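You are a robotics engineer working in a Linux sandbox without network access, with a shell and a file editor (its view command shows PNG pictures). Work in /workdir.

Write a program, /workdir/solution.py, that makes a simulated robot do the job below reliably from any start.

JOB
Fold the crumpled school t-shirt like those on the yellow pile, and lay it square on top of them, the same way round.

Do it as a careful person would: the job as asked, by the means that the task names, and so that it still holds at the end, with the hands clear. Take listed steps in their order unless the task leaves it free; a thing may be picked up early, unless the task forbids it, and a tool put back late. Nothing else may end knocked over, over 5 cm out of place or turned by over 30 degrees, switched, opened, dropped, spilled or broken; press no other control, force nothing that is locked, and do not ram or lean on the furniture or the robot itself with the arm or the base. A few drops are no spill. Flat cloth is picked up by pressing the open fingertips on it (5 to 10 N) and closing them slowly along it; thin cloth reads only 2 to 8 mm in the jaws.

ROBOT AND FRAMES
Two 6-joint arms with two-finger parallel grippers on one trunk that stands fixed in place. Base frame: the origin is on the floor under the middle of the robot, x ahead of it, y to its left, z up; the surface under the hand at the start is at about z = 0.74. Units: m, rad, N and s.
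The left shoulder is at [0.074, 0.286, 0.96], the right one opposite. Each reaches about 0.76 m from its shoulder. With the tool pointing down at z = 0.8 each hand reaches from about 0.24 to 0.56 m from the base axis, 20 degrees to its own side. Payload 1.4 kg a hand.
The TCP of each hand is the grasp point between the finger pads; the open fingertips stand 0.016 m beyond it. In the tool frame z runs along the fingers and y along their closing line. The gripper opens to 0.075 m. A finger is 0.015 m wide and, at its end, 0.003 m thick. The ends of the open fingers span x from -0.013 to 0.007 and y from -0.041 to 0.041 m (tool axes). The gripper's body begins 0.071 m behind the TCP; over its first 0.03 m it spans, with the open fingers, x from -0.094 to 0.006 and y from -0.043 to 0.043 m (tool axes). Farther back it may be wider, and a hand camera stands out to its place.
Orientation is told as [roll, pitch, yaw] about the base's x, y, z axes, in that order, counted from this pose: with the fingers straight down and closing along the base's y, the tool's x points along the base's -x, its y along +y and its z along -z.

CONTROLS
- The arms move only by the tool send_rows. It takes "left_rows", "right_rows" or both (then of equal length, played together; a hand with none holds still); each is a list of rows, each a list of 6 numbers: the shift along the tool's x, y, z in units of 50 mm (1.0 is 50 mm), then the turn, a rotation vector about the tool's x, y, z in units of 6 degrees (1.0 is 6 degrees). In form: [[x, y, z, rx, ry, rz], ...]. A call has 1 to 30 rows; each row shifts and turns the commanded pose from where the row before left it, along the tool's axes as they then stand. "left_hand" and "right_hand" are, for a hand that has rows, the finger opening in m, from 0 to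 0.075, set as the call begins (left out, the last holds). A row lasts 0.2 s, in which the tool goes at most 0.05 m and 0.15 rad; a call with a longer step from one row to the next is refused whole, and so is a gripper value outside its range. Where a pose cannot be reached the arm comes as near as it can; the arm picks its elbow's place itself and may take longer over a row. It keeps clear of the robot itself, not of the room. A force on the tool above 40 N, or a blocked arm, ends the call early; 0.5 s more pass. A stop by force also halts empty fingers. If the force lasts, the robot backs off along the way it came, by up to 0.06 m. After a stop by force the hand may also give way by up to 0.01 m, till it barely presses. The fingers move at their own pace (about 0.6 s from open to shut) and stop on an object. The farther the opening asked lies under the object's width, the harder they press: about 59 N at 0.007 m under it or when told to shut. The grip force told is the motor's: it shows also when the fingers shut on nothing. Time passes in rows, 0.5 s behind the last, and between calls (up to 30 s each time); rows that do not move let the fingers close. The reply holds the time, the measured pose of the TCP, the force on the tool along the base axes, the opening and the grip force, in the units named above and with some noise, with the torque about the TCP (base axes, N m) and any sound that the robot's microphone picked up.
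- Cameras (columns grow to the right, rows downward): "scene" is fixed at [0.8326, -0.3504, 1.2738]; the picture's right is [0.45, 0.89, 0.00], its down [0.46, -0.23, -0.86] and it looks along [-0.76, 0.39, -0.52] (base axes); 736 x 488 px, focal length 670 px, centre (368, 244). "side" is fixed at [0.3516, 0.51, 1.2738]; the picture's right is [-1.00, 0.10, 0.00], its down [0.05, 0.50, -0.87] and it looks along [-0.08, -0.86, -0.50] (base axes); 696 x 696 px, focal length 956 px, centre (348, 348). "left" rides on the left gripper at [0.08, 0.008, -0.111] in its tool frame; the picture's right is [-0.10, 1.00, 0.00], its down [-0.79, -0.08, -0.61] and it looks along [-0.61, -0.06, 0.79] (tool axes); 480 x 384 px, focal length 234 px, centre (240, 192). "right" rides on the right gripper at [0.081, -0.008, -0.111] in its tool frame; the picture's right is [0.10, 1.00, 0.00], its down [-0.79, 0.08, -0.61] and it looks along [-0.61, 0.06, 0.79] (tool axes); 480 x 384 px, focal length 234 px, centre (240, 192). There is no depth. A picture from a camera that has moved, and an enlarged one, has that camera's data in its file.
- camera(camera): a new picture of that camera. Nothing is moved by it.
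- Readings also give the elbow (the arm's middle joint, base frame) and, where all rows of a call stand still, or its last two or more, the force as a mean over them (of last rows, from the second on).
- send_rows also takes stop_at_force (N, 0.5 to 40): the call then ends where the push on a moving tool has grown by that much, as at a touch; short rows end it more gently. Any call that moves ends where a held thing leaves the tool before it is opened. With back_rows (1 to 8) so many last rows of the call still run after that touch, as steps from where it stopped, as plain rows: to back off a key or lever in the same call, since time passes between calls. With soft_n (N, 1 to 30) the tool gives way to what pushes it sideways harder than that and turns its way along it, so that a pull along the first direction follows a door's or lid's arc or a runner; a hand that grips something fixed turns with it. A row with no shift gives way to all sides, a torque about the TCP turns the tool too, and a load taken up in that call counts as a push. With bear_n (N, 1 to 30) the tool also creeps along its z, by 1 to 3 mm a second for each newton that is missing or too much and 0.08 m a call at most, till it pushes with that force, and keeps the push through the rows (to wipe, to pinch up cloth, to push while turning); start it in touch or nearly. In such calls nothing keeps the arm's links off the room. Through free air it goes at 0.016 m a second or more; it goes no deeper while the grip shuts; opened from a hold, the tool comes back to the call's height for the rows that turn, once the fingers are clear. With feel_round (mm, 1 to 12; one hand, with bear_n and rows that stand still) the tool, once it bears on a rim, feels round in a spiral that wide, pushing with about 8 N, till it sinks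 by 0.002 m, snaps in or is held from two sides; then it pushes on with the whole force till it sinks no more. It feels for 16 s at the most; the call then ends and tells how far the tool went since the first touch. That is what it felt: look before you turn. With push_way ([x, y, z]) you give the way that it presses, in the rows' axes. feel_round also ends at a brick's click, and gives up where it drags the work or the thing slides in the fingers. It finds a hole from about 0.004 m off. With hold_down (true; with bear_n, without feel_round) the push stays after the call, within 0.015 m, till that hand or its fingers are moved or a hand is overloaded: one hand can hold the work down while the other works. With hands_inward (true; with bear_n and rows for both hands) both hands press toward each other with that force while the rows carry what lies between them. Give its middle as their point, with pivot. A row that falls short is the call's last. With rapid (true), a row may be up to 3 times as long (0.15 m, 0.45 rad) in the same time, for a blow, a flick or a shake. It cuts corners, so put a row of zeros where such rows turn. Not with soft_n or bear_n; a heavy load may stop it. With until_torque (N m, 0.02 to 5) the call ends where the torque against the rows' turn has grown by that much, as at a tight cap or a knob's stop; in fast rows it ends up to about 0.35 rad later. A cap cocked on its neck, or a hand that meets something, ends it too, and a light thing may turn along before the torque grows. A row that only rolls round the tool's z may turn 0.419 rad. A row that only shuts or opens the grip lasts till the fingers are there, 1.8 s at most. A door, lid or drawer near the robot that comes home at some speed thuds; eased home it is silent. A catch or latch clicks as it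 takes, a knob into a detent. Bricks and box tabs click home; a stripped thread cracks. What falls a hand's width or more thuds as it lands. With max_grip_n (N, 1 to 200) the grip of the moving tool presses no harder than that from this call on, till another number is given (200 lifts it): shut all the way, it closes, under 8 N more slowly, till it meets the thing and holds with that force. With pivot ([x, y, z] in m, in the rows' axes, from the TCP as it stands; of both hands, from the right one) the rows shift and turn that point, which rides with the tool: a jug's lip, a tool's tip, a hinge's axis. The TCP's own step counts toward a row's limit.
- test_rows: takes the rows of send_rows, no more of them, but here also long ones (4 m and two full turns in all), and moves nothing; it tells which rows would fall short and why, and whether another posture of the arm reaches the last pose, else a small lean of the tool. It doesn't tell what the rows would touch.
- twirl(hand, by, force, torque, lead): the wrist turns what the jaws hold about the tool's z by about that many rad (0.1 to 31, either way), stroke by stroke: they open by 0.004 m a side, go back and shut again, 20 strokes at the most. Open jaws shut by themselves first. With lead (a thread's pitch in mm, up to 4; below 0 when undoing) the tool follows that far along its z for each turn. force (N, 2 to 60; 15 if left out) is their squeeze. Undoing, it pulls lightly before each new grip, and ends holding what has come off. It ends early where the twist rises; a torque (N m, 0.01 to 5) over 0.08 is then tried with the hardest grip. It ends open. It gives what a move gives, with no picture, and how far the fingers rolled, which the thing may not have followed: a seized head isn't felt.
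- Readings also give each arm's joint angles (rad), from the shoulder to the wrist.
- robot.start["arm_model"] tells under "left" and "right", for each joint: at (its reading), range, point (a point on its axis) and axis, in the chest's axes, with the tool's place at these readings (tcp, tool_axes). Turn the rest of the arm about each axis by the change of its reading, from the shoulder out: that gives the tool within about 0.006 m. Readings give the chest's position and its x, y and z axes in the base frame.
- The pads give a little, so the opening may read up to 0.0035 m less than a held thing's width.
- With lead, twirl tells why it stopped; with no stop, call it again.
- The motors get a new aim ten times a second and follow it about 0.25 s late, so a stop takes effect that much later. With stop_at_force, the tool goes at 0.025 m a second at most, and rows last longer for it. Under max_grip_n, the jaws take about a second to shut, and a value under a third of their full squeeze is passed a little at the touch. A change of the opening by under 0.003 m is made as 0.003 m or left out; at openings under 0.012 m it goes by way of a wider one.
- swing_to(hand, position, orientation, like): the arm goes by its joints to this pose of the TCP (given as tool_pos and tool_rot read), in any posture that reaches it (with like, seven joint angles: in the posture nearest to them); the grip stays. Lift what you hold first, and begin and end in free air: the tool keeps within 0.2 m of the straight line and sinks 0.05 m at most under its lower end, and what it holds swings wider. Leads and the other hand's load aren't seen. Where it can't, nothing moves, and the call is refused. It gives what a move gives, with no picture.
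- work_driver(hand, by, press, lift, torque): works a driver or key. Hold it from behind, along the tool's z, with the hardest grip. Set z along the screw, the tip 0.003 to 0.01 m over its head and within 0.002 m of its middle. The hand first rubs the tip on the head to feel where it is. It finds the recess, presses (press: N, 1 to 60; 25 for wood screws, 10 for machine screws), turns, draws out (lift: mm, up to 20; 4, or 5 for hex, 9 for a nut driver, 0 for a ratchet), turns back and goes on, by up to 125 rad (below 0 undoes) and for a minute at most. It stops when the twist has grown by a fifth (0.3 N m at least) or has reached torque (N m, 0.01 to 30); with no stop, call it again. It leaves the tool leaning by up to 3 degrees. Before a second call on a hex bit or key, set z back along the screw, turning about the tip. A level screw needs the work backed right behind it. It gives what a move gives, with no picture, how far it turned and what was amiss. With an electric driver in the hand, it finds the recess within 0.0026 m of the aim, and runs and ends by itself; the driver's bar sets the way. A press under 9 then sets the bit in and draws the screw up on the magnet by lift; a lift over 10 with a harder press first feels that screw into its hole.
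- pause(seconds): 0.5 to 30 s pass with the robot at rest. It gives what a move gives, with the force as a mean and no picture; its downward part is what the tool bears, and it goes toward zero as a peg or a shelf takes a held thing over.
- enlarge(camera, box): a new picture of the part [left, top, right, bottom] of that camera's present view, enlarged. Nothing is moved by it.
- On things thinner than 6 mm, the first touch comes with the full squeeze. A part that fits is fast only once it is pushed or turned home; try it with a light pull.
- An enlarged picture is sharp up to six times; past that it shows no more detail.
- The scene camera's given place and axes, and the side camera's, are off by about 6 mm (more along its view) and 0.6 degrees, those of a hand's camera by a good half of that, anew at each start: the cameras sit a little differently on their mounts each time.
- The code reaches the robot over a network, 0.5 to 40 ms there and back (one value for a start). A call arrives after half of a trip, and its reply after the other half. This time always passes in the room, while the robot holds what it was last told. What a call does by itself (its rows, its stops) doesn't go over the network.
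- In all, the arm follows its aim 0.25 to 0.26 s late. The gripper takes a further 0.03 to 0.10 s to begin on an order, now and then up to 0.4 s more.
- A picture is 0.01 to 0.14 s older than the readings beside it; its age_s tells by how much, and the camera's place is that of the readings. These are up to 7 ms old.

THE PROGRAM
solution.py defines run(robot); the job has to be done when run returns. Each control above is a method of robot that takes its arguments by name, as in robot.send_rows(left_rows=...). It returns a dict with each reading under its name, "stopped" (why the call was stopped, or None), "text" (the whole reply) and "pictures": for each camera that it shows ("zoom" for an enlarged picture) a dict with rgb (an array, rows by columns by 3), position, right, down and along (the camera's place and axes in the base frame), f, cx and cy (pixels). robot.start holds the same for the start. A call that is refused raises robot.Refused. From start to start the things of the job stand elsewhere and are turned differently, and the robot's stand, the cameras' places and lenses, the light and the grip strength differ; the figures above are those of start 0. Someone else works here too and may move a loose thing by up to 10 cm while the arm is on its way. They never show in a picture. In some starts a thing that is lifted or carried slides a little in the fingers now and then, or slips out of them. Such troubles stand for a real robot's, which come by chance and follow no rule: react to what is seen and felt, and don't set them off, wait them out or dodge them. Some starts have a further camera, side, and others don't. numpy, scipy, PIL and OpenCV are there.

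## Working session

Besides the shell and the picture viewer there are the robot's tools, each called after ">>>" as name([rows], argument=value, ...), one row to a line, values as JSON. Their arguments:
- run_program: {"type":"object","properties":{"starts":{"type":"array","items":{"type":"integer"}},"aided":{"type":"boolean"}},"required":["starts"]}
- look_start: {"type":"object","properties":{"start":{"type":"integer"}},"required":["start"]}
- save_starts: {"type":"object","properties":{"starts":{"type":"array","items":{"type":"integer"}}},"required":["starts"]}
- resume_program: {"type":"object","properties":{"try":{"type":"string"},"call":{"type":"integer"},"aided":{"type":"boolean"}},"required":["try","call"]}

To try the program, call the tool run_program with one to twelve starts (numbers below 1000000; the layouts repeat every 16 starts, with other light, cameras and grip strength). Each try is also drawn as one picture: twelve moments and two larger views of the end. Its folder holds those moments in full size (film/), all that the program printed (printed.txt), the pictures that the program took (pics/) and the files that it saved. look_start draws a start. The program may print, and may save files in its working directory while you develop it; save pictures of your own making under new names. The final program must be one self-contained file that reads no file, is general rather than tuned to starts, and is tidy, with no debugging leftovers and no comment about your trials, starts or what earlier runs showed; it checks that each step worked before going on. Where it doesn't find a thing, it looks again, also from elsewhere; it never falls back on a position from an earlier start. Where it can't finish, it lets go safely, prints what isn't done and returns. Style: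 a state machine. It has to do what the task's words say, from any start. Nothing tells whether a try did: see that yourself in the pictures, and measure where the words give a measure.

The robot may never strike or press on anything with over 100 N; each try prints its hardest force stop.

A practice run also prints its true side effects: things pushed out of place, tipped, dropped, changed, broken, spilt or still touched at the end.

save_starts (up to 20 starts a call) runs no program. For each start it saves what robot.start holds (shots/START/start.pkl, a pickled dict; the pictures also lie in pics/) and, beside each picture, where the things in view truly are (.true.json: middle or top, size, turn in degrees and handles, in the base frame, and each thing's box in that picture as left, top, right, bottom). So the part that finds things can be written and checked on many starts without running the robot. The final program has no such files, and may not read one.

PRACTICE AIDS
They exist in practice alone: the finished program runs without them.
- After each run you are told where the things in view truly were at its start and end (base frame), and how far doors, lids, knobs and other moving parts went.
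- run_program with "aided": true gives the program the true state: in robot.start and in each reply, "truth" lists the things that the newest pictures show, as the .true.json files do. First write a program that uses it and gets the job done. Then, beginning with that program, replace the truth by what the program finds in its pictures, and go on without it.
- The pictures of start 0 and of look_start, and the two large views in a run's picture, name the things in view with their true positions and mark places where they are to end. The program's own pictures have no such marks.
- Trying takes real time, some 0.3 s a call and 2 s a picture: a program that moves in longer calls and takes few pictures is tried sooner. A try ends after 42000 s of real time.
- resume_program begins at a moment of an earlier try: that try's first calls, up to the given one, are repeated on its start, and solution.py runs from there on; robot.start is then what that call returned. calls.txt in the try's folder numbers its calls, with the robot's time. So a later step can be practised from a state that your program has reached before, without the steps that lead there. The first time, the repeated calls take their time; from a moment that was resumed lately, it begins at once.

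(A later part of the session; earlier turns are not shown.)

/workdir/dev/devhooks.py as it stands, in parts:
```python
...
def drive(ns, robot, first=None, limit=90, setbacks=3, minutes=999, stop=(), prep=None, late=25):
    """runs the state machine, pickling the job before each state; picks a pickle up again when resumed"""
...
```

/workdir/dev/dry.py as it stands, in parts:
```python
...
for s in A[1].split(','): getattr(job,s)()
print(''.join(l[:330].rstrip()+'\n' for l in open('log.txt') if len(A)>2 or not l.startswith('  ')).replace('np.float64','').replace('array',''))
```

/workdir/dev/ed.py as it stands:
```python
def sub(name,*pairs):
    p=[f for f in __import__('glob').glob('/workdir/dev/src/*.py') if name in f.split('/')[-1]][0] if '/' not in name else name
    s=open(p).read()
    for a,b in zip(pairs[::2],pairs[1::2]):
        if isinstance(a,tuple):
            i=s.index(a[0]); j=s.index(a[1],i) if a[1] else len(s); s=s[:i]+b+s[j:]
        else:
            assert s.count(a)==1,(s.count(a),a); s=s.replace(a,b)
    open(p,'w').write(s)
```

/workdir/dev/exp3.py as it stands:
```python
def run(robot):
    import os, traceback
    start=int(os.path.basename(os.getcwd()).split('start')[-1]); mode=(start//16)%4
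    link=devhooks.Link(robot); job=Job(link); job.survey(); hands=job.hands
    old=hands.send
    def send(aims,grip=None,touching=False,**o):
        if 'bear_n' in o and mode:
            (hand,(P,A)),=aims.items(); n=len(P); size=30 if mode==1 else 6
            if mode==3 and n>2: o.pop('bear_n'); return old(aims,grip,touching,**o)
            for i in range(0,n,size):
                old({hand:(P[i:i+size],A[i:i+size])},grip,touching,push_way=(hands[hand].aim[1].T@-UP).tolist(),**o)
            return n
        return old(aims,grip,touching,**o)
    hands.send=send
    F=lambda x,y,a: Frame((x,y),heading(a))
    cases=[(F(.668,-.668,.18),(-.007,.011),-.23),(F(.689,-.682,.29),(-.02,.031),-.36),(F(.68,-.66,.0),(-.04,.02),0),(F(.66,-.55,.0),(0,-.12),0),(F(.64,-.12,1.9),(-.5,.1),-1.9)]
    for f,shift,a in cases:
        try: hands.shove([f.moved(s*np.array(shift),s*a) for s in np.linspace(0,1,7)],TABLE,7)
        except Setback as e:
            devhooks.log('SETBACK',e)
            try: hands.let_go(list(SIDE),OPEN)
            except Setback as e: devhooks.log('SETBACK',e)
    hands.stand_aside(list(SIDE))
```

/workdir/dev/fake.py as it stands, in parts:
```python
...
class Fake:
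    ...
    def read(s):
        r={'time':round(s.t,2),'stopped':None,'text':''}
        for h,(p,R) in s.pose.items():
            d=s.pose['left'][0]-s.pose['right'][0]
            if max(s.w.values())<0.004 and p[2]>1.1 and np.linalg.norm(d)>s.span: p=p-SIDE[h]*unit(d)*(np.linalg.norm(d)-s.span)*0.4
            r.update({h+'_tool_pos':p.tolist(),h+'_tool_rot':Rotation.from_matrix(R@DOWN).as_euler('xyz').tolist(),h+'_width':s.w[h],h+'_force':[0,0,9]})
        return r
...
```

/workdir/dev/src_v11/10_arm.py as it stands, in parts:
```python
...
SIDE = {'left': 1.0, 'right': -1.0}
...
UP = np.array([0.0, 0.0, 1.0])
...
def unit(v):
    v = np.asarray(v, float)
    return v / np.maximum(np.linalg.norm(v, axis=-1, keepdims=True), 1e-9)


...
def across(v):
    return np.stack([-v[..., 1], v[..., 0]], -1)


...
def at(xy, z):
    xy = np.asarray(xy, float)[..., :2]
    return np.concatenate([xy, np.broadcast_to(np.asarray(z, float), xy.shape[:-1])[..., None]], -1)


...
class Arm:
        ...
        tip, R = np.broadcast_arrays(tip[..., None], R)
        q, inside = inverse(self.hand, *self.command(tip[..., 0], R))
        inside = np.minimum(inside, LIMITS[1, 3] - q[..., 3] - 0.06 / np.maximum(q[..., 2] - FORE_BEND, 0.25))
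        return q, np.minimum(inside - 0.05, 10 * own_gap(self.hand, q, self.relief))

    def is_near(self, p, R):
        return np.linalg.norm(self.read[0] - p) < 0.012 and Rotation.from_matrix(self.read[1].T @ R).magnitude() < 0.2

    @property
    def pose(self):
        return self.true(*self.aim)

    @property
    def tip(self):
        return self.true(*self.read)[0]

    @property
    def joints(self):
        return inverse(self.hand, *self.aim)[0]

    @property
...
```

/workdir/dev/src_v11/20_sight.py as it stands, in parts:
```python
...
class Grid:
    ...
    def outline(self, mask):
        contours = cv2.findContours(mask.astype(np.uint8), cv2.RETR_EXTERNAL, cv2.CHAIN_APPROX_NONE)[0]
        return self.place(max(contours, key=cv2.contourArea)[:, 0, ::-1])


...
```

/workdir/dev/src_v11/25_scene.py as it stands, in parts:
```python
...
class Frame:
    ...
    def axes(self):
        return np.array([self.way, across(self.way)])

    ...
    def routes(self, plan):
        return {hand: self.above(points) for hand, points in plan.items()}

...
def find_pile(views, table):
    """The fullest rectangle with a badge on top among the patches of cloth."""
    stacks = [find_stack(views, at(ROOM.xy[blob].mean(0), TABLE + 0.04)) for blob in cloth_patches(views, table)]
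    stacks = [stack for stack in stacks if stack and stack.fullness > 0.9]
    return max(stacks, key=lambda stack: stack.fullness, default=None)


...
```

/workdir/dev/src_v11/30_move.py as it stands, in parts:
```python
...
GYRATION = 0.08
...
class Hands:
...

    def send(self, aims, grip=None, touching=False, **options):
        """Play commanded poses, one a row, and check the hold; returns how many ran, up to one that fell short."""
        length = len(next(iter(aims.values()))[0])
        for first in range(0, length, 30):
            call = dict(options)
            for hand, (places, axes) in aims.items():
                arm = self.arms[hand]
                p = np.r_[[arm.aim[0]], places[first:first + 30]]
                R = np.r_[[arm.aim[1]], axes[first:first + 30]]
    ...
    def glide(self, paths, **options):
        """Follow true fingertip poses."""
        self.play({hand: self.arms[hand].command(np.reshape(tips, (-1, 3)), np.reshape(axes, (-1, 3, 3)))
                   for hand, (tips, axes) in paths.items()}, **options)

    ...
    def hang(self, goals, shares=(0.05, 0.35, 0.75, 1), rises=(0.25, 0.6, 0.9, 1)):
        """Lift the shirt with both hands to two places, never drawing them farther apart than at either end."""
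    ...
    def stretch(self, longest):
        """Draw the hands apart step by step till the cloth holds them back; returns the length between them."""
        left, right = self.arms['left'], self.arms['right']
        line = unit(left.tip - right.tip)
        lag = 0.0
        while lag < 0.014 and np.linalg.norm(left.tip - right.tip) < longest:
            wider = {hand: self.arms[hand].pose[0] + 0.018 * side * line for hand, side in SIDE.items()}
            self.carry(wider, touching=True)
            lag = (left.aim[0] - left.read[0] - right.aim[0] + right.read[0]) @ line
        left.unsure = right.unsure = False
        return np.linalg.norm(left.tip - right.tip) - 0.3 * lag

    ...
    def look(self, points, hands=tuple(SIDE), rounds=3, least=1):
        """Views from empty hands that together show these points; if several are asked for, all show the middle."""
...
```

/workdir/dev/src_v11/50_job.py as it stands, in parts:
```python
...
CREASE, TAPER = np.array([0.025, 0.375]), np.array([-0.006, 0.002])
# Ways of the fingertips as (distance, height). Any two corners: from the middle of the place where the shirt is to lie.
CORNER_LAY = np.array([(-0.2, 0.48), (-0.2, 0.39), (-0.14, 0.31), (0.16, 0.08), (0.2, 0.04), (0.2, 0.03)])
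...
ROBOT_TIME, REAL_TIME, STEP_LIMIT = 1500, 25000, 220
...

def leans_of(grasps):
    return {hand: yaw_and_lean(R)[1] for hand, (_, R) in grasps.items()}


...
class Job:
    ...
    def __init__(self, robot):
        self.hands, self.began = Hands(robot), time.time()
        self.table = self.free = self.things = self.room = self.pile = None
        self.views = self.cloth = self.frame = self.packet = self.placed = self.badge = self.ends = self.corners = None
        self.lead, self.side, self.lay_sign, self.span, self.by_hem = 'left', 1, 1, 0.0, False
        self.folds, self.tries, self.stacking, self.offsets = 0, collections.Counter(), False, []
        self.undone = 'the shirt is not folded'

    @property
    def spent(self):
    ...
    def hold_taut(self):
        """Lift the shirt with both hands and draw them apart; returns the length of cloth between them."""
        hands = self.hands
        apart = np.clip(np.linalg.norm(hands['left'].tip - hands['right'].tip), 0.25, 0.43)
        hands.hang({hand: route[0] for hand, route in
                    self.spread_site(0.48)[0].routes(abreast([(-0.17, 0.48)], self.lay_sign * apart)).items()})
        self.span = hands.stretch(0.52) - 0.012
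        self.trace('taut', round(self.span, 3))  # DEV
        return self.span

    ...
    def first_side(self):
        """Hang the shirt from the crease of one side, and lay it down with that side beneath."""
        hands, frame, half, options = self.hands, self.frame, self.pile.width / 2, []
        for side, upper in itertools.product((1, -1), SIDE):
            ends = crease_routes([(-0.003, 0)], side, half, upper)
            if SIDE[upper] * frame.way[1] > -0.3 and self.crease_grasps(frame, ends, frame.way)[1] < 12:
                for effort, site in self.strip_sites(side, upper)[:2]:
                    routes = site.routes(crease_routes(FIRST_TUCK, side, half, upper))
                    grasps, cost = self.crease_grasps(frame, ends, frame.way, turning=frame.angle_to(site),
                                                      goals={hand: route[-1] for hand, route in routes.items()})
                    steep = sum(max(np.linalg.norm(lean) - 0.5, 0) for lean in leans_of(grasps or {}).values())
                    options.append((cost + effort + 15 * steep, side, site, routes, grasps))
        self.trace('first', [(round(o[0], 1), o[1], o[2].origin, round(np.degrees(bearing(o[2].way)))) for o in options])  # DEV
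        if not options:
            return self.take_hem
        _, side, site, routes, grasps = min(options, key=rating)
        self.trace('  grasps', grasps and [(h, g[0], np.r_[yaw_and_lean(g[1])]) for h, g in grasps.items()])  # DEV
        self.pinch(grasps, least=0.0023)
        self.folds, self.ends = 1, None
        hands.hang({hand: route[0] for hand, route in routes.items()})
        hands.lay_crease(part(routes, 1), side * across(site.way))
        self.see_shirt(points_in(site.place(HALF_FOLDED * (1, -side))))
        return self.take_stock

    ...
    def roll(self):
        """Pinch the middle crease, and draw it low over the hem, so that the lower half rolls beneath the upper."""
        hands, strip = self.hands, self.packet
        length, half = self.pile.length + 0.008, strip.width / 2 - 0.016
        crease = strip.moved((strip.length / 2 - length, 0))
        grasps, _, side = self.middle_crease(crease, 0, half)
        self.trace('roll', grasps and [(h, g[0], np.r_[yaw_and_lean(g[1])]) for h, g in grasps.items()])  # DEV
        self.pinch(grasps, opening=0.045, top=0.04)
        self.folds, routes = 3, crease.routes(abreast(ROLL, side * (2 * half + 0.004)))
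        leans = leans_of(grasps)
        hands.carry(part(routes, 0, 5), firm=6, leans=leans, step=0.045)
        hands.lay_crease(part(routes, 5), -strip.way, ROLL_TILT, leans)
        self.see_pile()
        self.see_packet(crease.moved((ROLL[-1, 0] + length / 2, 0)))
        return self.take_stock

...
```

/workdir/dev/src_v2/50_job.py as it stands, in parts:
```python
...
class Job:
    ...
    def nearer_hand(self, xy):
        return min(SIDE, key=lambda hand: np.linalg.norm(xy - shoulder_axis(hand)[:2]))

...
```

```bash
cd /workdir && python - <<'E'
import sys; sys.path.insert(0,'/workdir/dev')
from ed import sub
sub('20_sight',"""        cv2.fillPoly(hidden, [outline.astype(np.int32)], 1)
""","""        cv2.fillPoly(hidden, [outline.astype(np.int32)], 1)
        cv2.polylines(hidden, [outline.astype(np.int32)], True, 1, 12)
""")
sub('10_arm',"0.6 * np.maximum(0.8 - joints[..., 2], 0)","np.maximum(BENT - joints[..., 2], 0)",
"CLEARANCE = 0.008\n","CLEARANCE = 0.008\n# An elbow that is less bent than this is near full stretch, where the force cannot be told from the joints' friction.\nBENT = 0.8\n")
sub('30_move',
"""                 - 4 * np.clip(slack, -0.5, 0).sum(1))
""","""                 + 2 * np.maximum(BENT - q[:, 0, 2], 0) - 4 * np.clip(slack, -0.5, 0).sum(1))
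""",
"np.arange(-48, 49, 4)","np.arange(-44, 45, 4)",
"""        costs = np.where(slack > 0, 0.5 * leans ** 2 + 0.03 * q[..., 5] ** 2 + 2 * np.maximum(0.1 - slack, 0), np.inf)
""","""        costs = 0.5 * leans ** 2 + q[..., 4:] ** 2 @ (0.5, 0.03) + 2 * np.maximum(0.1 - slack, 0)
        costs += 1.5 * np.maximum(BENT + 0.1 - q[..., 2], 0)
        costs[(slack <= 0) | (q[..., 2] < BENT - 0.08)] = np.inf
""",
"""        limits = (-0.065, -0.042), (0.05, 0.042)
        lever = np.clip(-GYRATION ** 2 * turns[-1] * across(shift) / (shift @ shift + 1e-5), *limits)
""","""        limits = (-0.075, -0.042), (0.05, 0.042)
        lever = np.clip(-GYRATION ** 2 * turns[-1] * across(shift) / (shift @ shift + 1e-5), *limits)
""",
"""        self.glide({hand: (tips[1:] + sunk * UP, axes[1:])}, step=0.03, swing=0.12, bear_n=force, touching=True)
        lag = np.clip(at(tips[-1] - self.arms[hand].tip, 0.0), -0.015, 0.015)
        self.glide({hand: (tips[-1] + sunk * UP + lag, axes[-1])}, bear_n=force, touching=True)
""","""
        def slide(tips, axes, **pace):
            # A leaning tool that is drawn backwards must bear straight down, or its push holds it back.
            backwards = unit(tips[-1] - self.arms[hand].tip) @ at(axes[-1][:, 2], 0.0) < -0.2
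            way = {'push_way': (-UP @ self.arms[hand].aim[1]).tolist()} if backwards else {}
            self.glide({hand: (tips + sunk * UP, axes)}, bear_n=force, touching=True, **way, **pace)

        slide(tips[1:], axes[1:], step=0.03, swing=0.12)
        slide(tips[-1:] + np.clip(at(tips[-1] - self.arms[hand].tip, 0.0), -0.015, 0.015), axes[-1:])
""")
sub('50_job',
"self.pile = find_pile(views + hands.look(points, [nearer_hand(points.mean(0))], least=3), self.table)",
"self.pile = find_pile(hands.look(points, [nearer_hand(points.mean(0))], least=3), self.table)",
"ROBOT_TIME, REAL_TIME, STEP_LIMIT = 1500, 25000, 220","ROBOT_TIME, REAL_TIME, STEP_LIMIT = 2100, 25000, 320")
E
grep -n "SECOND_TUCK\|FIRST_TUCK" dev/src/50_job.py; cat > dev/exp6.py <<'E'
def run(robot):
    import os
    mode=open('/workdir/dev/mode.txt').read().strip()
    def prep(job):
        job.spoilt=collections.Counter(); devhooks.log('MODE',mode)
        exec(mode,globals())
    devhooks.drive(globals(),robot,setbacks=0,limit=2,prep=prep)
E
cat dev/exp5.py; cat dev/build.py
```

```text
15:FIRST_TUCK = np.array([(-0.37, 0.38), (-0.345, 0.32), (-0.14, 0.13), (-0.075, 0.05), (-0.035, 0.027), (0.0, 0.018)])
16:SECOND_TUCK = np.array([(-0.02, 0.03), (-0.075, 0.11), (-0.15, 0.168), (-0.118, 0.155), (-0.09, 0.095), (-0.075, 0.045),
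418:        plan = crease_routes(np.r_[FIRST_TUCK, [(0.04, 0.08)]], side, half, upper)
442:                    routes = site.routes(crease_routes(FIRST_TUCK, side, half, upper))
475:        routes = {hand: at(spot + SECOND_TUCK[:, :1] * out, TABLE + SECOND_TUCK[:, 1])
def run(robot):
    robot = devhooks.Link(robot); hands = Hands(robot); arm = hands['right']
    hands.travel({'left': PARKED['left']})
    for y, yaw in ((-0.418, -np.pi / 2), (-0.117, np.pi / 2)):
        for opening in (0.0, 0.03):
            hands.travel({'right': arm.solve(np.array([0.33, y, 0.95]), posed(yaw))[0]}, grip={'right': opening}, hold=3)
            for z in (0.792, 0.802):
                out = []
                for tilt in (-0.6, -0.45, -0.3, -0.15, 0, 0.15, 0.3):
                    R = posed(yaw, (tilt, 0)); xs = np.r_[0.31, np.arange(0.29, 0.177, -0.004)][:30]
                    p = np.r_[[arm.aim[0]], [np.array([x, y, z]) - R @ FINGERTIP for x in xs]]; Rs = np.r_[[arm.aim[1]], [R] * len(xs)]
                    rows = np.hstack([np.einsum('nji,nj->ni', Rs[:-1], np.diff(p, axis=0)) / 0.05,
                                      Rotation.from_matrix(np.swapaxes(Rs[:-1], 1, 2) @ Rs[1:]).as_rotvec() / np.radians(6)])
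                    r = robot.test_rows(right_rows=rows.tolist())
                    m = re.search(r'rows? (\d+)', r['text'])
                    q = inverse('right', p[1:], Rs[1:])[0]; near = balls('right', q)[:, WHOLE_HAND]
                    g = np.linalg.norm(np.maximum(np.maximum(SHELF[0] - near, near - SHELF[1]), 0), axis=-1) - BALLS[WHOLE_HAND, 4]
                    mine, shut = g.min(1) < 0, np.delete(g, [2, 3], 1).min(1) < 0
                    out.append(f"{tilt}: {xs[int(m[1]) - 1] if m else 0:.3f} ({xs[mine.argmax()] if mine.any() else 0:.3f} {xs[shut.argmax()] if shut.any() else 0:.3f})")
                    open('texts.txt', 'a').write(f"{y} {opening} {z} {tilt} {r['text'][:500]}\n")
                open('table.txt', 'a').write(f"{y} {opening} {z} " + ' | '.join(out) + '\n')
#!/usr/bin/env python3
"""build.py [final] [exp.py]: concatenates src into solution.py"""
import sys,glob,re
src=''.join(open(f).read().rstrip('\n')+'\n\n' for f in sorted(glob.glob('/workdir/dev/src/*.py'))).rstrip('\n')+'\n'
if 'final' in sys.argv:
    src=''.join(l for l in src.splitlines(True) if not l.rstrip().endswith('# DEV'))
else:
    src+="\nimport sys; sys.path.insert(0,'/workdir/dev')\nimport devhooks; devhooks.install(globals())\n"
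    for a in sys.argv[1:]: src+=open(a).read()
open('/workdir/solution.py','w').write(src)
compile(src,'solution.py','exec')
```

```bash
cd /workdir && python - <<'E'
import sys; sys.path.insert(0,'/workdir/dev')
from ed import sub
sub('50_job',
"""def leans_of(grasps):""","""def spanned(routes, span):
    \"\"\"The routes of both hands, moved apart till there is this span between them.\"\"\"
    line = routes['left'] - routes['right']
    return {hand: route + SIDE[hand] * (span * unit(line) - line) / 2 for hand, route in routes.items()}


def leans_of(grasps):""",
"""        self.folds, self.ends = 1, None
        hands.hang(""","""        self.folds, self.ends, routes = 1, None, spanned(routes, hands.span + TAUT)
        self.doubted[side] += 1
        hands.hang(""",
"options.append((cost + effort + 15 * steep, side, site, routes, grasps))","options.append((cost + effort + 15 * steep + 4 * self.doubted[side], side, site, routes, grasps))",
"""        self.undone = 'the shirt is not folded'

    @property""","""        self.doubted, self.undone = collections.Counter(), 'the shirt is not folded'

    @property""",
"""        length, half = self.pile.length + 0.008, strip.width / 2 - 0.016
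""","""        length, half = self.pile.length + 0.008, strip.width / 2 - 0.016
        self.doubted.clear()
""",
"""\"\"\"Hang the shirt from the crease of one side, and lay it down with that side beneath.\"\"\"""",
"""\"\"\"Hang the shirt from the crease of a side, best one that has not failed, and lay it with that side beneath.\"\"\"""",
"""# Ways of the fingertips""","""# How much farther apart than they took it the hands carry that crease, so that it does not sag.
TAUT = 0.005
# Ways of the fingertips""",
"np.clip(np.linalg.norm(hands['left'].tip - hands['right'].tip), 0.25, 0.43)","np.clip(hands.span, 0.25, 0.43)")
sub('30_move',"""    def send(self, aims""","""    @property
    def span(self):
        return np.linalg.norm(self.arms['left'].tip - self.arms['right'].tip)

    def send(self, aims""",
"lag < 0.014 and np.linalg.norm(left.tip - right.tip) < longest","lag < 0.014 and self.span < longest",
"return np.linalg.norm(left.tip - right.tip) - 0.3 * lag","return self.span - 0.3 * lag")
sub('/workdir/dev/exp6.py','job.spoilt','job.doubted')
sub('/workdir/dev/exp3.py',("    old=hands.send","    F=lambda"),"",
"(F(.64,-.12,1.9),(-.5,.1),-1.9)]","(F(.64,-.12,1.9),(-.5,.1),-1.9),(F(.66,-.70,-.2),(0,0),.3),(F(.62,-.4,.1),(0,-.3),-.1)]")
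E
python dev/build.py dev/exp3.py
```

```text
(no output)
```

>>> run_program(starts=[5,21,37,53,69,85], aided=true)

```text
start 5: the program ran to its end; ended at 101 s after 80 calls; force stops 0; side effects: none; picture: runs/039_start5/film.png
truly, at the start (base frame, m): yellow school t-shirt middle [0.5, -0.33, 0.77], its own corners (two of the hem, then the upper outer ends) [[0.464, -0.323, 0.741], [0.465, -0.264, 0.742], [0.452, -0.303, 0.763], [0.533, -0.325, 0.741]], the middle of its top edge [0.524, -0.262, 0.743], 21% lying open; folded school t-shirt middle [0.405, -0.665, 0.771], turned -89.0 degrees; folded school t-shirt middle [0.415, -0.66, 0.75], turned -91.0 degrees
truly, at the end (base frame, m): yellow school t-shirt middle [0.59, -0.605, 0.763], its own corners (two of the hem, then the upper outer ends) [[0.568, -0.511, 0.741], [0.638, -0.542, 0.743], [0.593, -0.545, 0.75], [0.612, -0.643, 0.741]], the middle of its top edge [0.66, -0.603, 0.744], 21% lying open; folded school t-shirt middle [0.405, -0.664, 0.771], turned -88.0 degrees; folded school t-shirt middle [0.415, -0.66, 0.75], turned -91.0 degrees

start 21: the program ran to its end; ended at 91 s after 74 calls; force stops 1, the hardest at 40 N; side effects: none; picture: runs/039_start21/film.png
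truly, at the start (base frame, m): yellow school t-shirt middle [0.5, -0.33, 0.77], its own corners (two of the hem, then the upper outer ends) [[0.464, -0.323, 0.741], [0.465, -0.264, 0.742], [0.452, -0.303, 0.763], [0.533, -0.325, 0.741]], the middle of its top edge [0.524, -0.262, 0.743], 21% lying open; folded school t-shirt middle [0.405, -0.665, 0.771], turned -89.0 degrees; folded school t-shirt middle [0.415, -0.66, 0.75], turned -91.0 degrees
truly, at the end (base frame, m): yellow school t-shirt middle [0.587, -0.59, 0.763], its own corners (two of the hem, then the upper outer ends) [[0.557, -0.499, 0.741], [0.629, -0.52, 0.743], [0.587, -0.527, 0.749], [0.609, -0.615, 0.741]], the middle of its top edge [0.655, -0.582, 0.743], 22% lying open; folded school t-shirt middle [0.405, -0.665, 0.771], turned -89.0 degrees; folded school t-shirt middle [0.415, -0.66, 0.75], turned -91.0 degrees

start 37: the program ran to its end; ended at 96 s after 75 calls; force stops 0; side effects: none; picture: runs/039_start37/film.png
truly, at the start (base frame, m): yellow school t-shirt middle [0.499, -0.33, 0.77], its own corners (two of the hem, then the upper outer ends) [[0.463, -0.323, 0.741], [0.465, -0.264, 0.742], [0.451, -0.304, 0.763], [0.533, -0.325, 0.741]], the middle of its top edge [0.524, -0.262, 0.743], 21% lying open; folded school t-shirt middle [0.405, -0.665, 0.771], turned -89.0 degrees; folded school t-shirt middle [0.415, -0.661, 0.75], turned -91.0 degrees
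truly, at the end (base frame, m): yellow school t-shirt middle [0.574, -0.561, 0.762], its own corners (two of the hem, then the upper outer ends) [[0.528, -0.472, 0.741], [0.606, -0.483, 0.742], [0.573, -0.493, 0.747], [0.599, -0.582, 0.741]], the middle of its top edge [0.639, -0.551, 0.742], 22% lying open; folded school t-shirt middle [0.404, -0.665, 0.771], turned -88.0 degrees; folded school t-shirt middle [0.415, -0.661, 0.75], turned -91.0 degrees

start 53: the program ran to its end; ended at 94 s after 76 calls; force stops 0; side effects: none; picture: runs/039_start53/film.png
truly, at the start (base frame, m): yellow school t-shirt middle [0.499, -0.33, 0.77], its own corners (two of the hem, then the upper outer ends) [[0.463, -0.323, 0.741], [0.465, -0.264, 0.742], [0.451, -0.304, 0.763], [0.533, -0.325, 0.741]], the middle of its top edge [0.524, -0.262, 0.743], 21% lying open; folded school t-shirt middle [0.405, -0.665, 0.771], turned -89.0 degrees; folded school t-shirt middle [0.415, -0.661, 0.75], turned -91.0 degrees
truly, at the end (base frame, m): yellow school t-shirt middle [0.573, -0.559, 0.762], its own corners (two of the hem, then the upper outer ends) [[0.539, -0.477, 0.742], [0.608, -0.483, 0.742], [0.572, -0.491, 0.747], [0.597, -0.579, 0.741]], the middle of its top edge [0.639, -0.546, 0.742], 22% lying open; folded school t-shirt middle [0.403, -0.665, 0.771], turned -87.0 degrees; folded school t-shirt middle [0.415, -0.66, 0.75], turned -91.0 degrees

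start 69: the program ran to its end; ended at 94 s after 75 calls; force stops 0; side effects: none; picture: runs/039_start69/film.png
truly, at the start (base frame, m): yellow school t-shirt middle [0.5, -0.33, 0.77], its own corners (two of the hem, then the upper outer ends) [[0.464, -0.323, 0.741], [0.465, -0.264, 0.742], [0.452, -0.303, 0.763], [0.533, -0.325, 0.741]], the middle of its top edge [0.524, -0.262, 0.743], 21% lying open; folded school t-shirt middle [0.405, -0.665, 0.771], turned -89.0 degrees
truly, at the end (base frame, m): yellow school t-shirt middle [0.573, -0.567, 0.762], its own corners (two of the hem, then the upper outer ends) [[0.515, -0.474, 0.741], [0.604, -0.481, 0.742], [0.58, -0.496, 0.75], [0.599, -0.579, 0.741]], the middle of its top edge [0.627, -0.56, 0.742], 24% lying open; folded school t-shirt middle [0.405, -0.665, 0.771], turned -89.0 degrees; folded school t-shirt middle [0.415, -0.66, 0.75], turned -91.0 degrees

start 85: the program ran to its end; ended at 96 s after 75 calls; force stops 0; side effects: none; picture: runs/039_start85/film.png
truly, at the start (base frame, m): yellow school t-shirt middle [0.5, -0.33, 0.77], its own corners (two of the hem, then the upper outer ends) [[0.464, -0.323, 0.741], [0.465, -0.264, 0.742], [0.452, -0.303, 0.763], [0.533, -0.325, 0.741]], the middle of its top edge [0.524, -0.262, 0.743], 21% lying open; folded school t-shirt middle [0.405, -0.665, 0.771], turned -89.0 degrees; folded school t-shirt middle [0.415, -0.66, 0.75], turned -91.0 degrees
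truly, at the end (base frame, m): yellow school t-shirt middle [0.573, -0.561, 0.762], its own corners (two of the hem, then the upper outer ends) [[0.525, -0.47, 0.741], [0.607, -0.482, 0.742], [0.574, -0.491, 0.748], [0.596, -0.58, 0.741]], the middle of its top edge [0.639, -0.549, 0.743], 23% lying open; folded school t-shirt middle [0.404, -0.665, 0.771], turned -88.0 degrees; folded school t-shirt middle [0.415, -0.66, 0.75], turned -91.0 degrees
```

```bash
cd /workdir; for s in 5 21 37 53; do echo == $s; grep -E "shove|SETBACK|bear_n" runs/039_start$s/log.txt | grep -v " n2 .*dt0\.[0-9]" | sed -E 's/ +/ /g; s/real[0-9]+ //; s/w0\.07[0-9]*//' | cut -c1-190; done
```

```text
== 5
[42 43s 52] shove right 7 7 [-1.047 0.349 -0.605] [-1.277 0.202 -0.668] hold [-0.075 0.005] [ 0.584 -0.65 0.74 ] -0.23 [-0.007 0.011]
 45 49.6s dt1.0 r n2 tip[ 0.593 -0.679 0.748] lag[-0. -2. 4.] F[-7.3, 4.8, 8.4]  ['bear_n'] 
 46 50.6s dt1.0 r n2 tip[ 0.593 -0.662 0.749] lag[ 7. -11. 9.] F[-5.7, 2.3, 3.0]  ['bear_n', 'push_way'] 
 47 51.5s dt0.9 r n1 tip[ 0.587 -0.652 0.75 ] lag[ 10. -13. 11.] F[7.1, -5.5, 1.2]  ['bear_n', 'push_way'] 
[48 53s 59] shove left 1 7 [-0. -0.768 0. ] [-0. -0.768 0. ] hold [-0.052 -0.034] [ 0.649 -0.729 0.74 ] -0.36 [-0.02 0.031]
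SETBACK the folded shirt is out of reach
[49 54s 61] shove right 7 7 [-0.698 0.588 -0.494] [-0.698 0.428 -0.359] hold [-0.035 0.02 ] [ 0.605 -0.62 0.74 ] 0.0 [-0.04 0.02]
 52 58.8s dt0.9 r n2 tip[ 0.646 -0.641 0.747] lag[ 0. -1. 3.] F[-6.5, 6.3, 8.4]  ['bear_n'] 
 53 60.1s dt1.3 r n4 tip[ 0.622 -0.63 0.748] lag[15. -9. 9.] F[5.1, -2.1, 2.8]  ['bear_n', 'push_way'] 
 54 61.0s dt0.9 r n2 tip[ 0.613 -0.624 0.747] lag[ 20. -13. 9.] F[6.7, -2.9, 6.1]  ['bear_n', 'push_way'] 
[55 62s 66] shove right 7 7 [-0.873 0.404 -0.481] [-0.873 0.494 -0.588] hold [-0.017 0.01 ] [ 0.643 -0.66 0.74 ] 0.0 [ 0. -0.12]
 58 66.5s dt1.0 r n2 tip[ 0.644 -0.541 0.745] lag[ 1. -1. 1.] F[-8.4, 5.3, 7.0]  ['bear_n'] 
 59 68.1s dt1.6 r n5 tip[ 0.638 -0.653 0.755] lag[-5. 7. 17.] F[-8.4, 4.3, 2.1]  ['bear_n'] 
 60 69.0s dt0.9 r n2 tip[ 0.646 -0.661 0.757] lag[-2. 5. 19.] F[-8.0, 7.2, 5.5]  ['bear_n'] 
[61 71s 72] shove right 7 7 [1.222 0.263 0.722] [-0.678 0.598 -0.482] hold [-0.04 -0.005] [ 0.667 -0.631 0.74 ] -1.9 [-0.5 0.1]
 64 75.5s dt0.9 r n2 tip[ 0.658 -0.152 0.743] lag[ 0. 5. -2.] F[-7.5, -3.0, 4.9]  ['bear_n'] 
 65 79.7s dt4.2 r n18 tip[ 0.698 -0.562 0.752] lag[30. 67. 16.] F[-0.2, 14.6, 19.2]  ['bear_n'] 
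 66 80.5s dt0.8 r n1 tip[ 0.681 -0.593 0.751] lag[28. 53. 16.] F[-1.2, 9.2, 8.9]  ['bear_n'] 
[67 82s 102] shove right 7 7 [-0.873 0.404 -0.481] [-0.573 0.469 -0.303] hold [-0.075 0.042] [ 0.581 -0.666 0.74 ] 0.3 [0. 0.]
 70 85.4s dt0.9 r n2 tip[ 0.595 -0.647 0.747] lag[ 0. -3. 3.] F[-6.3, 5.3, 6.8]  ['bear_n'] 
 71 86.7s dt1.3 r n4 tip[ 0.585 -0.655 0.748] lag[ 4. 10. 8.] F[-7.4, 10.9, 10.8]  ['bear_n'] 
 72 87.6s dt0.9 r n1 tip[ 0.585 -0.657 0.75 ] lag[ 8. 18. 10.] F[1.9, 7.5, 12.0]  ['bear_n'] 
[73 89s 107] shove right 7 7 [-1.047 0.105 -0.181] [-1.147 0.316 -0.7 ] hold [-0.031 0.022] [ 0.619 -0.676 0.74 ] -0.1 [-0. -0.3]
 76 93.3s dt1.0 r n2 tip[ 0.584 -0.38 0.751] lag[-3. 1. 6.] F[3.0, -0.1, 11.0]  ['bear_n'] 
 77 96.0s dt2.7 r n11 tip[ 0.618 -0.67 0.768] lag[-2. 6. 25.] F[-5.9, 5.0, 5.2]  ['bear_n'] 
 78 97.0s dt1.0 r n2 tip[ 0.619 -0.68 0.765] lag[-2. 3. 22.] F[-7.7, 6.4, 3.6]  ['bear_n'] 
== 21
[36 37s 51] shove right 7 7 [-0.524 0.544 -0.314] [-0.754 0.407 -0.382] hold [-0.075 0.005] [ 0.584 -0.65 0.74 ] -0.23 [-0.007 0.011]
 39 43.2s dt0.9 r n2 tip[ 0.59 -0.674 0.747] lag[-3. 3. 3.] F[-10.0, 6.4, 7.4]  ['bear_n'] 
 40 44.4s dt1.2 r n3 tip[ 0.587 -0.662 0.747] lag[ 2. -11. 8.] F[0.1, -4.1, 6.0]  ['bear_n', 'push_way'] 
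 41 45.1s dt0.7 r n1 tip[ 0.587 -0.653 0.748] lag[ 4. -14. 9.] F[3.2, -5.9, 4.5]  ['bear_n', 'push_way'] 
[42 46s 57] shove left 1 7 [-0. -0.768 0. ] [-0. -0.768 0. ] hold [-0.052 -0.034] [ 0.649 -0.729 0.74 ] -0.36 [-0.02 0.031]
SETBACK the folded shirt is out of reach
[43 48s 59] shove right 7 7 [-0.698 0.588 -0.494] [-0.698 0.428 -0.359] hold [-0.035 0.02 ] [ 0.605 -0.62 0.74 ] 0.0 [-0.04 0.02]
 46 51.6s dt0.9 r n2 tip[ 0.646 -0.643 0.746] lag[ 0. -3. 2.] F[-8.4, 7.0, 9.2]  ['bear_n'] 
 47 52.9s dt1.3 r n4 tip[ 0.621 -0.633 0.747] lag[ 14. -12. 9.] F[-2.2, 1.3, 4.0]  ['bear_n', 'push_way'] 
 48 53.9s dt1.0 r n2 tip[ 0.613 -0.625 0.747] lag[ 20. -16. 10.] F[6.7, -3.6, 5.0]  ['bear_n', 'push_way'] 
[49 55s 64] shove right 7 7 [-0.873 0.404 -0.481] [-0.873 0.494 -0.588] hold [-0.017 0.01 ] [ 0.643 -0.66 0.74 ] 0.0 [ 0. -0.12]
 52 58.8s dt0.9 r n2 tip[ 0.642 -0.541 0.744] lag[-1. -2. 0.] F[-10.4, 5.5, 6.8]  ['bear_n'] 
 53 59.8s dt1.0 r n5 tip[ 0.645 -0.552 0.748] lag[ 7. 108. 8.] F[6.6, -1.4, 3.0]  ['bear_n'] [('stopped', 'stopped in row 3 (right hand): the force on the tool passed its limit at 40 N (the 
SETBACK a move was stopped: stopped in row 3 (right hand): the force on the tool passed its limit at 40 N (the readings are from after the stop); the commanded pose is now the measured one
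[55 62s 69] shove right 7 7 [1.222 0.263 0.722] [-0.678 0.598 -0.482] hold [-0.04 -0.005] [ 0.667 -0.631 0.74 ] -1.9 [-0.5 0.1]
 58 66.6s dt0.9 r n2 tip[ 0.658 -0.155 0.742] lag[ 0. 1. -2.] F[-9.1, -4.4, 6.3]  ['bear_n'] [('stops so far', '1, the hardest at 40 N')]
 59 70.7s dt4.1 r n18 tip[ 0.686 -0.581 0.75 ] lag[18. 49. 16.] F[1.0, 8.0, 8.6]  ['bear_n'] [('stops so far', '1, the hardest at 40 N')]
 60 71.5s dt0.8 r n1 tip[ 0.673 -0.603 0.75 ] lag[20. 43. 16.] F[7.3, 7.5, 7.6]  ['bear_n'] [('stops so far', '1, the hardest at 40 N')]
[61 73s 98] shove right 7 7 [-0.873 0.404 -0.481] [-0.573 0.469 -0.303] hold [-0.075 0.042] [ 0.581 -0.666 0.74 ] 0.3 [0. 0.]
 64 76.3s dt0.9 r n2 tip[ 0.596 -0.644 0.746] lag[1. 0. 2.] F[-8.2, 6.7, 7.9]  ['bear_n'] [('stops so far', '1, the hardest at 40 N')]
 65 77.8s dt1.5 r n4 tip[ 0.587 -0.652 0.749] lag[ 6. 13. 9.] F[5.1, 1.9, 10.7]  ['bear_n'] [('stops so far', '1, the hardest at 40 N')]
 66 78.5s dt0.7 r n1 tip[ 0.585 -0.655 0.75 ] lag[ 9. 23. 9.] F[-5.4, 12.4, 11.9]  ['bear_n'] [('stops so far', '1, the hardest at 40 N')]
[67 80s 104] shove right 7 7 [-1.047 0.105 -0.181] [-1.147 0.316 -0.7 ] hold [-0.031 0.022] [ 0.619 -0.676 0.74 ] -0.1 [-0. -0.3]
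 70 84.0s dt1.0 r n2 tip[ 0.589 -0.381 0.75 ] lag[ 2. -0. 6.] F[0.7, 0.2, 8.6]  ['bear_n'] [('stops so far', '1, the hardest at 40 N')]
 71 86.7s dt2.7 r n11 tip[ 0.623 -0.672 0.768] lag[ 3. 5. 26.] F[-7.7, 5.7, 4.9]  ['bear_n'] [('stops so far', '1, the hardest at 40 N')]
 72 87.4s dt0.7 r n1 tip[ 0.615 -0.676 0.76 ] lag[ 0. 5. 18.] F[7.3, -1.9, -0.2]  ['bear_n'] [('stops so far', '1, the hardest at 40 N')]
== 37
[36 37s 45] shove right 7 7 [-1.047 0.384 -0.665] [-1.277 0.202 -0.668] hold [-0.075 0.005] [ 0.584 -0.65 0.74 ] -0.23 [-0.007 0.011]
 39 43.8s dt1.0 r n2 tip[ 0.592 -0.681 0.747] lag[-1. -4. 3.] F[-8.4, 4.9, 8.4]  ['bear_n'] 
 40 44.9s dt1.1 r n3 tip[ 0.593 -0.662 0.748] lag[ 7. -11. 9.] F[-5.8, 1.8, 4.0]  ['bear_n', 'push_way'] 
 41 45.6s dt0.7 r n1 tip[ 0.588 -0.654 0.749] lag[ 10. -14. 10.] F[6.6, -4.9, 4.0]  ['bear_n', 'push_way'] 
[42 47s 52] shove left 1 7 [-0. -0.768 0. ] [-0. -0.768 0. ] hold [-0.052 -0.034] [ 0.649 -0.729 0.74 ] -0.36 [-0.02 0.031]
SETBACK the folded shirt is out of reach
[43 49s 53] shove right 7 7 [-0.698 0.588 -0.494] [-0.698 0.428 -0.359] hold [-0.035 0.02 ] [ 0.605 -0.62 0.74 ] 0.0 [-0.04 0.02]
 46 52.7s dt1.0 r n2 tip[ 0.644 -0.642 0.746] lag[-1. -2. 2.] F[-9.9, 7.8, 8.3]  ['bear_n'] 
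 47 54.0s dt1.3 r n4 tip[ 0.621 -0.631 0.747] lag[ 14. -10. 9.] F[4.1, -1.8, 2.3]  ['bear_n', 'push_way'] 
 48 55.0s dt1.0 r n2 tip[ 0.613 -0.624 0.746] lag[ 20. -14. 9.] F[6.7, -4.1, 5.8]  ['bear_n', 'push_way'] 
[49 56s 59] shove right 7 7 [-0.873 0.404 -0.481] [-0.873 0.494 -0.588] hold [-0.017 0.01 ] [ 0.643 -0.66 0.74 ] 0.0 [ 0. -0.12]
 52 60.0s dt0.9 r n2 tip[ 0.643 -0.541 0.743] lag[ 0. -2. -1.] F[-9.0, 3.5, 6.7]  ['bear_n'] 
 53 61.6s dt1.6 r n5 tip[ 0.636 -0.651 0.752] lag[-7. 9. 15.] F[-7.1, 4.3, 2.3]  ['bear_n'] 
 54 62.7s dt1.1 r n3 tip[ 0.651 -0.663 0.759] lag[ 0. 5. 23.] F[-8.1, 8.9, 11.9]  ['bear_n'] 
[55 64s 65] shove right 7 7 [1.222 0.263 0.722] [-0.678 0.598 -0.482] hold [-0.04 -0.005] [ 0.667 -0.631 0.74 ] -1.9 [-0.5 0.1]
 58 69.5s dt1.0 r n2 tip[ 0.655 -0.153 0.742] lag[-3. 4. -2.] F[-7.7, -3.0, 2.8]  ['bear_n'] 
 59 70.4s dt0.9 r n2 tip[ 0.657 -0.151 0.741] lag[-1. 6. -3.] F[-7.2, -3.5, 6.2]  ['bear_n'] 
 60 74.5s dt4.1 r n18 tip[ 0.692 -0.574 0.749] lag[23. 56. 16.] F[2.1, 10.2, 14.1]  ['bear_n'] 
 61 75.3s dt0.8 r n1 tip[ 0.678 -0.595 0.749] lag[25. 51. 16.] F[-0.2, 11.4, 11.8]  ['bear_n'] 
[62 76s 95] shove right 7 7 [-0.873 0.404 -0.481] [-0.573 0.469 -0.303] hold [-0.075 0.042] [ 0.581 -0.666 0.74 ] 0.3 [0. 0.]
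 65 80.5s dt1.0 r n2 tip[ 0.594 -0.645 0.746] lag[-1. -1. 2.] F[-6.6, 5.1, 7.7]  ['bear_n'] 
 66 81.8s dt1.3 r n4 tip[ 0.584 -0.664 0.748] lag[2. 1. 9.] F[-0.6, 0.5, 2.4]  ['bear_n'] 
 67 82.6s dt0.8 r n1 tip[ 0.583 -0.666 0.747] lag[4. 1. 8.] F[-0.1, 3.5, 8.8]  ['bear_n'] 
[68 84s 100] shove right 7 7 [-1.047 0.105 -0.181] [-1.147 0.316 -0.7 ] hold [-0.031 0.022] [ 0.619 -0.676 0.74 ] -0.1 [-0. -0.3]
 71 88.1s dt0.9 r n2 tip[ 0.587 -0.382 0.75 ] lag[-0. -1. 6.] F[-0.2, 0.5, 8.6]  ['bear_n'] 
 72 90.8s dt2.7 r n11 tip[ 0.614 -0.667 0.762] lag[-5. 9. 19.] F[-7.8, 4.5, 1.4]  ['bear_n'] 
 73 92.2s dt1.4 r n4 tip[ 0.636 -0.69 0.781] lag[10. -4. 39.] F[-5.4, 8.0, 19.6]  ['bear_n'] 
== 53
[36 36s 47] shove right 7 7 [-1.222 0.263 -0.722] [-1.452 0.091 -0.763] hold [-0.075 -0.014] [ 0.584 -0.668 0.74 ] -0.23 [-0.007 0.011]
 39 42.0s dt1.0 r n2 tip[ 0.593 -0.698 0.748] lag[-4. -3. 4.] F[-7.1, 5.0, 6.8]  ['bear_n'] 
 40 42.9s dt0.9 r n2 tip[ 0.588 -0.681 0.751] lag[ 4. -12. 10.] F[-0.6, -1.7, 3.5]  ['bear_n', 'push_way'] 
 41 43.9s dt1.0 r n2 tip[ 0.585 -0.673 0.75 ] lag[ 4. -16. 9.] F[6.3, -5.0, 5.4]  ['bear_n', 'push_way'] 
[42 46s 54] shove left 1 7 [-0. -0.768 0. ] [-0. -0.768 0. ] hold [-0.052 -0.034] [ 0.649 -0.729 0.74 ] -0.36 [-0.02 0.031]
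SETBACK the folded shirt is out of reach
[43 47s 55] shove right 7 7 [-0.873 0.494 -0.588] [-0.873 0.359 -0.428] hold [-0.035 0.02 ] [ 0.605 -0.62 0.74 ] 0.0 [-0.04 0.02]
 46 50.9s dt1.1 r n2 tip[ 0.646 -0.642 0.747] lag[ 0. -2. 3.] F[-0.4, 2.1, 6.0]  ['bear_n'] 
 47 52.2s dt1.3 r n4 tip[ 0.624 -0.631 0.747] lag[ 16. -10. 9.] F[-4.7, 2.0, 4.9]  ['bear_n', 'push_way'] 
 48 53.1s dt0.9 r n2 tip[ 0.611 -0.622 0.745] lag[ 18. -12. 7.] F[7.5, -3.3, 5.6]  ['bear_n', 'push_way'] 
[49 54s 61] shove right 7 7 [-0.873 0.404 -0.481] [-0.873 0.494 -0.588] hold [-0.017 0.01 ] [ 0.643 -0.66 0.74 ] 0.0 [ 0. -0.12]
 52 58.2s dt0.9 r n2 tip[ 0.643 -0.541 0.745] lag[ 1. -2. 1.] F[-8.6, 3.1, 4.2]  ['bear_n'] 
 53 59.1s dt0.9 r n2 tip[ 0.644 -0.542 0.744] lag[ 1. -2. -0.] F[-8.1, 3.8, 5.8]  ['bear_n'] 
 54 60.6s dt1.5 r n5 tip[ 0.638 -0.652 0.755] lag[-5. 8. 18.] F[-8.4, 3.7, 1.4]  ['bear_n'] 
 55 61.6s dt1.0 r n2 tip[ 0.646 -0.661 0.755] lag[-2. 7. 18.] F[-8.0, 3.8, 1.6]  ['bear_n'] 
[56 63s 67] shove right 7 7 [1.222 0.263 0.722] [-0.678 0.598 -0.482] hold [-0.04 -0.005] [ 0.667 -0.631 0.74 ] -1.9 [-0.5 0.1]
 59 68.1s dt0.9 r n2 tip[ 0.659 -0.152 0.742] lag[ 1. 5. -1.] F[-7.7, -1.5, 2.3]  ['bear_n'] 
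 60 69.1s dt1.0 r n2 tip[ 0.662 -0.15 0.742] lag[ 3. 7. -2.] F[-7.0, -4.5, 5.1]  ['bear_n'] 
 61 73.2s dt4.1 r n18 tip[ 0.689 -0.584 0.748] lag[21. 47. 14.] F[-5.7, 10.4, 14.7]  ['bear_n'] 
 62 73.9s dt0.7 r n1 tip[ 0.675 -0.605 0.749] lag[22. 41. 15.] F[4.9, 5.3, 8.8]  ['bear_n'] 
[63 75s 96] shove right 7 7 [-0.873 0.404 -0.481] [-0.573 0.469 -0.303] hold [-0.075 0.042] [ 0.581 -0.666 0.74 ] 0.3 [0. 0.]
 66 78.8s dt0.9 r n2 tip[ 0.595 -0.645 0.747] lag[-0. -1. 3.] F[-5.5, 3.4, 6.4]  ['bear_n'] 
 67 80.2s dt1.4 r n4 tip[ 0.585 -0.659 0.748] lag[4. 6. 8.] F[0.8, 3.8, 9.5]  ['bear_n'] 
 68 80.9s dt0.7 r n1 tip[ 0.584 -0.664 0.749] lag[6. 8. 8.] F[4.2, 3.1, 9.0]  ['bear_n'] 
[69 82s 102] shove right 7 7 [-1.047 0.105 -0.181] [-1.147 0.316 -0.7 ] hold [-0.031 0.022] [ 0.619 -0.676 0.74 ] -0.1 [-0. -0.3]
 72 86.4s dt0.9 r n2 tip[ 0.587 -0.382 0.75 ] lag[-0. -1. 7.] F[3.0, 0.9, 9.1]  ['bear_n'] 
 73 89.4s dt3.0 r n11 tip[ 0.613 -0.67 0.761] lag[-6. 7. 17.] F[-6.0, 3.2, 0.5]  ['bear_n'] 
 74 90.7s dt1.3 r n4 tip[ 0.636 -0.69 0.781] lag[ 9. -6. 38.] F[-5.1, 7.4, 18.6]  ['bear_n'] 
```

```bash
cd /workdir && python - <<'E'
import sys; sys.path.insert(0,'/workdir/dev')
from ed import sub
sub('30_move',"(0, 0.02, 0.04, 0.06, 0.1)","(0, 0.02, 0.04, 0.06, 0.1, 0.2)")
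E
echo "TAUT=0.005" > dev/mode.txt; python dev/build.py dev/exp6.py
```

```text
(no output)
```

>>> resume_program(try="036_start83", call=126, aided=true)

```text
start 83: the program ran to its end; ended at 249 s after 14 calls; force stops 0; side effects: none; picture: runs/040_start83/film.png
truly, at the start (base frame, m): yellow school t-shirt middle [0.411, -0.283, 0.77], its own corners (two of the hem, then the upper outer ends) [[0.375, -0.276, 0.741], [0.377, -0.217, 0.742], [0.363, -0.256, 0.763], [0.445, -0.278, 0.741]], the middle of its top edge [0.437, -0.215, 0.743], 21% lying open; folded school t-shirt middle [0.305, -0.715, 0.771], turned -89.0 degrees; folded school t-shirt middle [0.315, -0.711, 0.75], turned -91.0 degrees
truly, at the end (base frame, m): yellow school t-shirt middle [0.435, -0.013, 0.746], its own corners (two of the hem, then the upper outer ends) [[0.527, -0.253, 0.753], [0.637, -0.11, 0.742], [0.364, 0.071, 0.741], [0.222, -0.116, 0.753]], the middle of its top edge [0.304, 0.121, 0.751], 75% lying open; small wash basket middle [0.66, 0.21, 0.777], turned -84.0 degrees
take_stock the shirt is not folded
```

```bash
cd /workdir; ls runs | tail -3; cat runs/040_start83/log.txt | sed -E 's/np.float64//g; s/array//g; s/ +/ /g' | cut -c1-260; python - <<'E'
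import glob
from PIL import Image
fs=sorted(glob.glob('/workdir/runs/040_start83/m*.png'))+['/workdir/runs/036_start83/m0140_first.png']
print(fs)
E
ls runs/040_start83 runs/040_start83/pics
```

```text
039_start69
039_start85
040_start83
resumed /workdir/runs/036_start83/state_0126_take_stock.key 220.1
MODE TAUT=0.005
[126 220s 0] STATE take_stock
[126 220s 1] stock 0.913 0.828 [ 0.64 -0.173] [-0.985 -0.174] [0.279 0.012]
[126 220s 1] stock truth [[0.675, -0.325, 0.753], [0.626, -0.013, 0.743], [0.308, -0.037, 0.741], [0.353, -0.396, 0.764]] [0.248, -0.259, 0.748] 0.9 0.767 {}
[126 220s 1] lay [ 0.644 -0.171] [-0.981 -0.195] [0.006 0.007] [ 5. 2. -3. -5. -6. -6. -4. -4. -5. -3. 1. 8. 7. 2. -2. 7. 5. 4. 1. -1. -3. -5. -7. -9. -7. -6. -4. -2. -2. 1. 5. 5. 6. 7. 7. 5.]
[126 220s 1] STATE first_side
[126 220s 4] first [((13.9), -1, ([ 0.6 , -0.145]), 141), ((14.3), -1, ([ 0.615, -0.13 ]), 151), ((25.7), -1, ([0.42, 0.02]), -99), ((27.9), -1, ([0.36, 0.05]), -89)]
[126 220s 4] grasps [('right', ([ 0.603, -0.096]), ([0.458, 0.47 , 0.232])), ('left', ([ 0.258, -0.157]), ([ 0.458, -0.47 , -0.232]))]
 127 226.8s dt6.7 real5 l n9 tip[ 0.261 -0.156 0.809] lag[ 2. 1. -1.] F[0.1, -1.6, -0.7] w0.0397 | r n9 tip[ 0.605 -0.097 0.81 ] lag[ 2. -0. -0.] F[1.8, 1.0, 1.1] w0.0405 ['rapid', 'left_hand', 'right_hand'] 
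 128 228.0s dt1.2 real4 l n3 tip[ 0.257 -0.158 0.749] lag[-2. -2. 5.] F[-3.0, 4.7, 4.8] w0.0397 | r n3 tip[ 0.605 -0.096 0.746] lag[2. 0. 2.] F[1.5, 0.6, 3.7] w0.0405 [] 
 129 228.9s dt0.9 real9 l n2 tip[ 0.255 -0.159 0.749] lag[-3. -2. 5.] F[-1.4, 4.5, 6.1] w0.0397 | r n2 tip[ 0.608 -0.094 0.745] lag[5. 2. 2.] F[-3.9, -3.7, 6.8] w0.0405 ['bear_n'] 
 130 230.7s dt1.8 real17 l n1 tip[ 0.254 -0.161 0.749] lag[-4. -4. 6.] F[3.2, -3.2, 6.0] w0.0032 | r n1 tip[ 0.609 -0.092 0.746] lag[6. 3. 6.] F[-5.8, -1.9, 3.2] w0.0027 ['max_grip_n', 'right_hand', 'left_hand'] 
 131 235.9s dt5.2 real48 l n22 tip[ 0.131 -0.128 1.12 ] lag[ 3. -6. 0.] F[1.7, 1.2, -2.3] w0.003 | r n22 tip[ 0.405 -0.354 1.118] lag[-2. 4. -2.] F[-2.0, 1.4, -0.6] w0.0025 [] 
 132 240.7s dt4.8 real42 l n20 tip[0.369 0.164 0.759] lag[10. -2. 1.] F[-1.4, -1.5, 0.6] w0.003 | r n20 tip[ 0.647 -0.077 0.76 ] lag[ 7. -8. 2.] F[-5.6, 0.5, 1.5] w0.0025 [] 
 133 241.7s dt1.0 real7 l n1 tip[0.359 0.169 0.761] lag[-3. 3. 2.] F[0.1, 0.6, 2.4] w0.0251 | r n1 tip[ 0.654 -0.082 0.762] lag[ 11. -10. 3.] F[-2.9, 0.1, 0.0] w0.0245 ['right_hand', 'left_hand'] 
 134 243.5s dt1.8 real8 l n6 tip[0.371 0.191 0.849] lag[-3. 5. 1.] F[0.3, -0.7, -1.6] w0.0251 | r n6 tip[ 0.668 -0.059 0.855] lag[12. -9. 7.] F[-9.0, -3.8, 0.1] w0.0245 [] 
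 135 246.8s dt3.3 real2 l n12 tip[0.409 0.069 1.128] lag[ 1. -0. -0.] F[1.8, 0.2, -0.3] w0.075 | r n12 tip[ 0.454 -0.1 1.027] lag[ 4. 1. -2.] F[-2.4, 0.8, -1.7] w0.075 ['rapid', 'left_hand', 'right_hand'] 
 138 249.1s dt2.3 real1 l n6 tip[0.417 0.176 1.081] lag[-2. -0. 1.] F[0.5, -0.7, 1.4] w0.075 | r n6 tip[0.458 0.056 1.033] lag[3. 5. 1.] F[-3.3, -2.1, -2.6] w0.075 ['rapid', 'left_hand', 'right_hand'] 
[140 249s 150] END take_stock the shirt is not folded
PATH first_side
['/workdir/runs/040_start83/m0126_stock.png', '/workdir/runs/036_start83/m0140_first.png']
runs/040_start83:
calls.txt
film
film.png
log.txt
m0126_stock.pkl
m0126_stock.png
pics
printed.txt
solution.py
state_0140_take_stock.key
state_0140_take_stock.z

runs/040_start83/pics:
154_right.json
154_right.png
165_left.json
165_left.png
166_right.json
166_right.png
169_left.json
169_left.png
170_right.json
170_right.png
```

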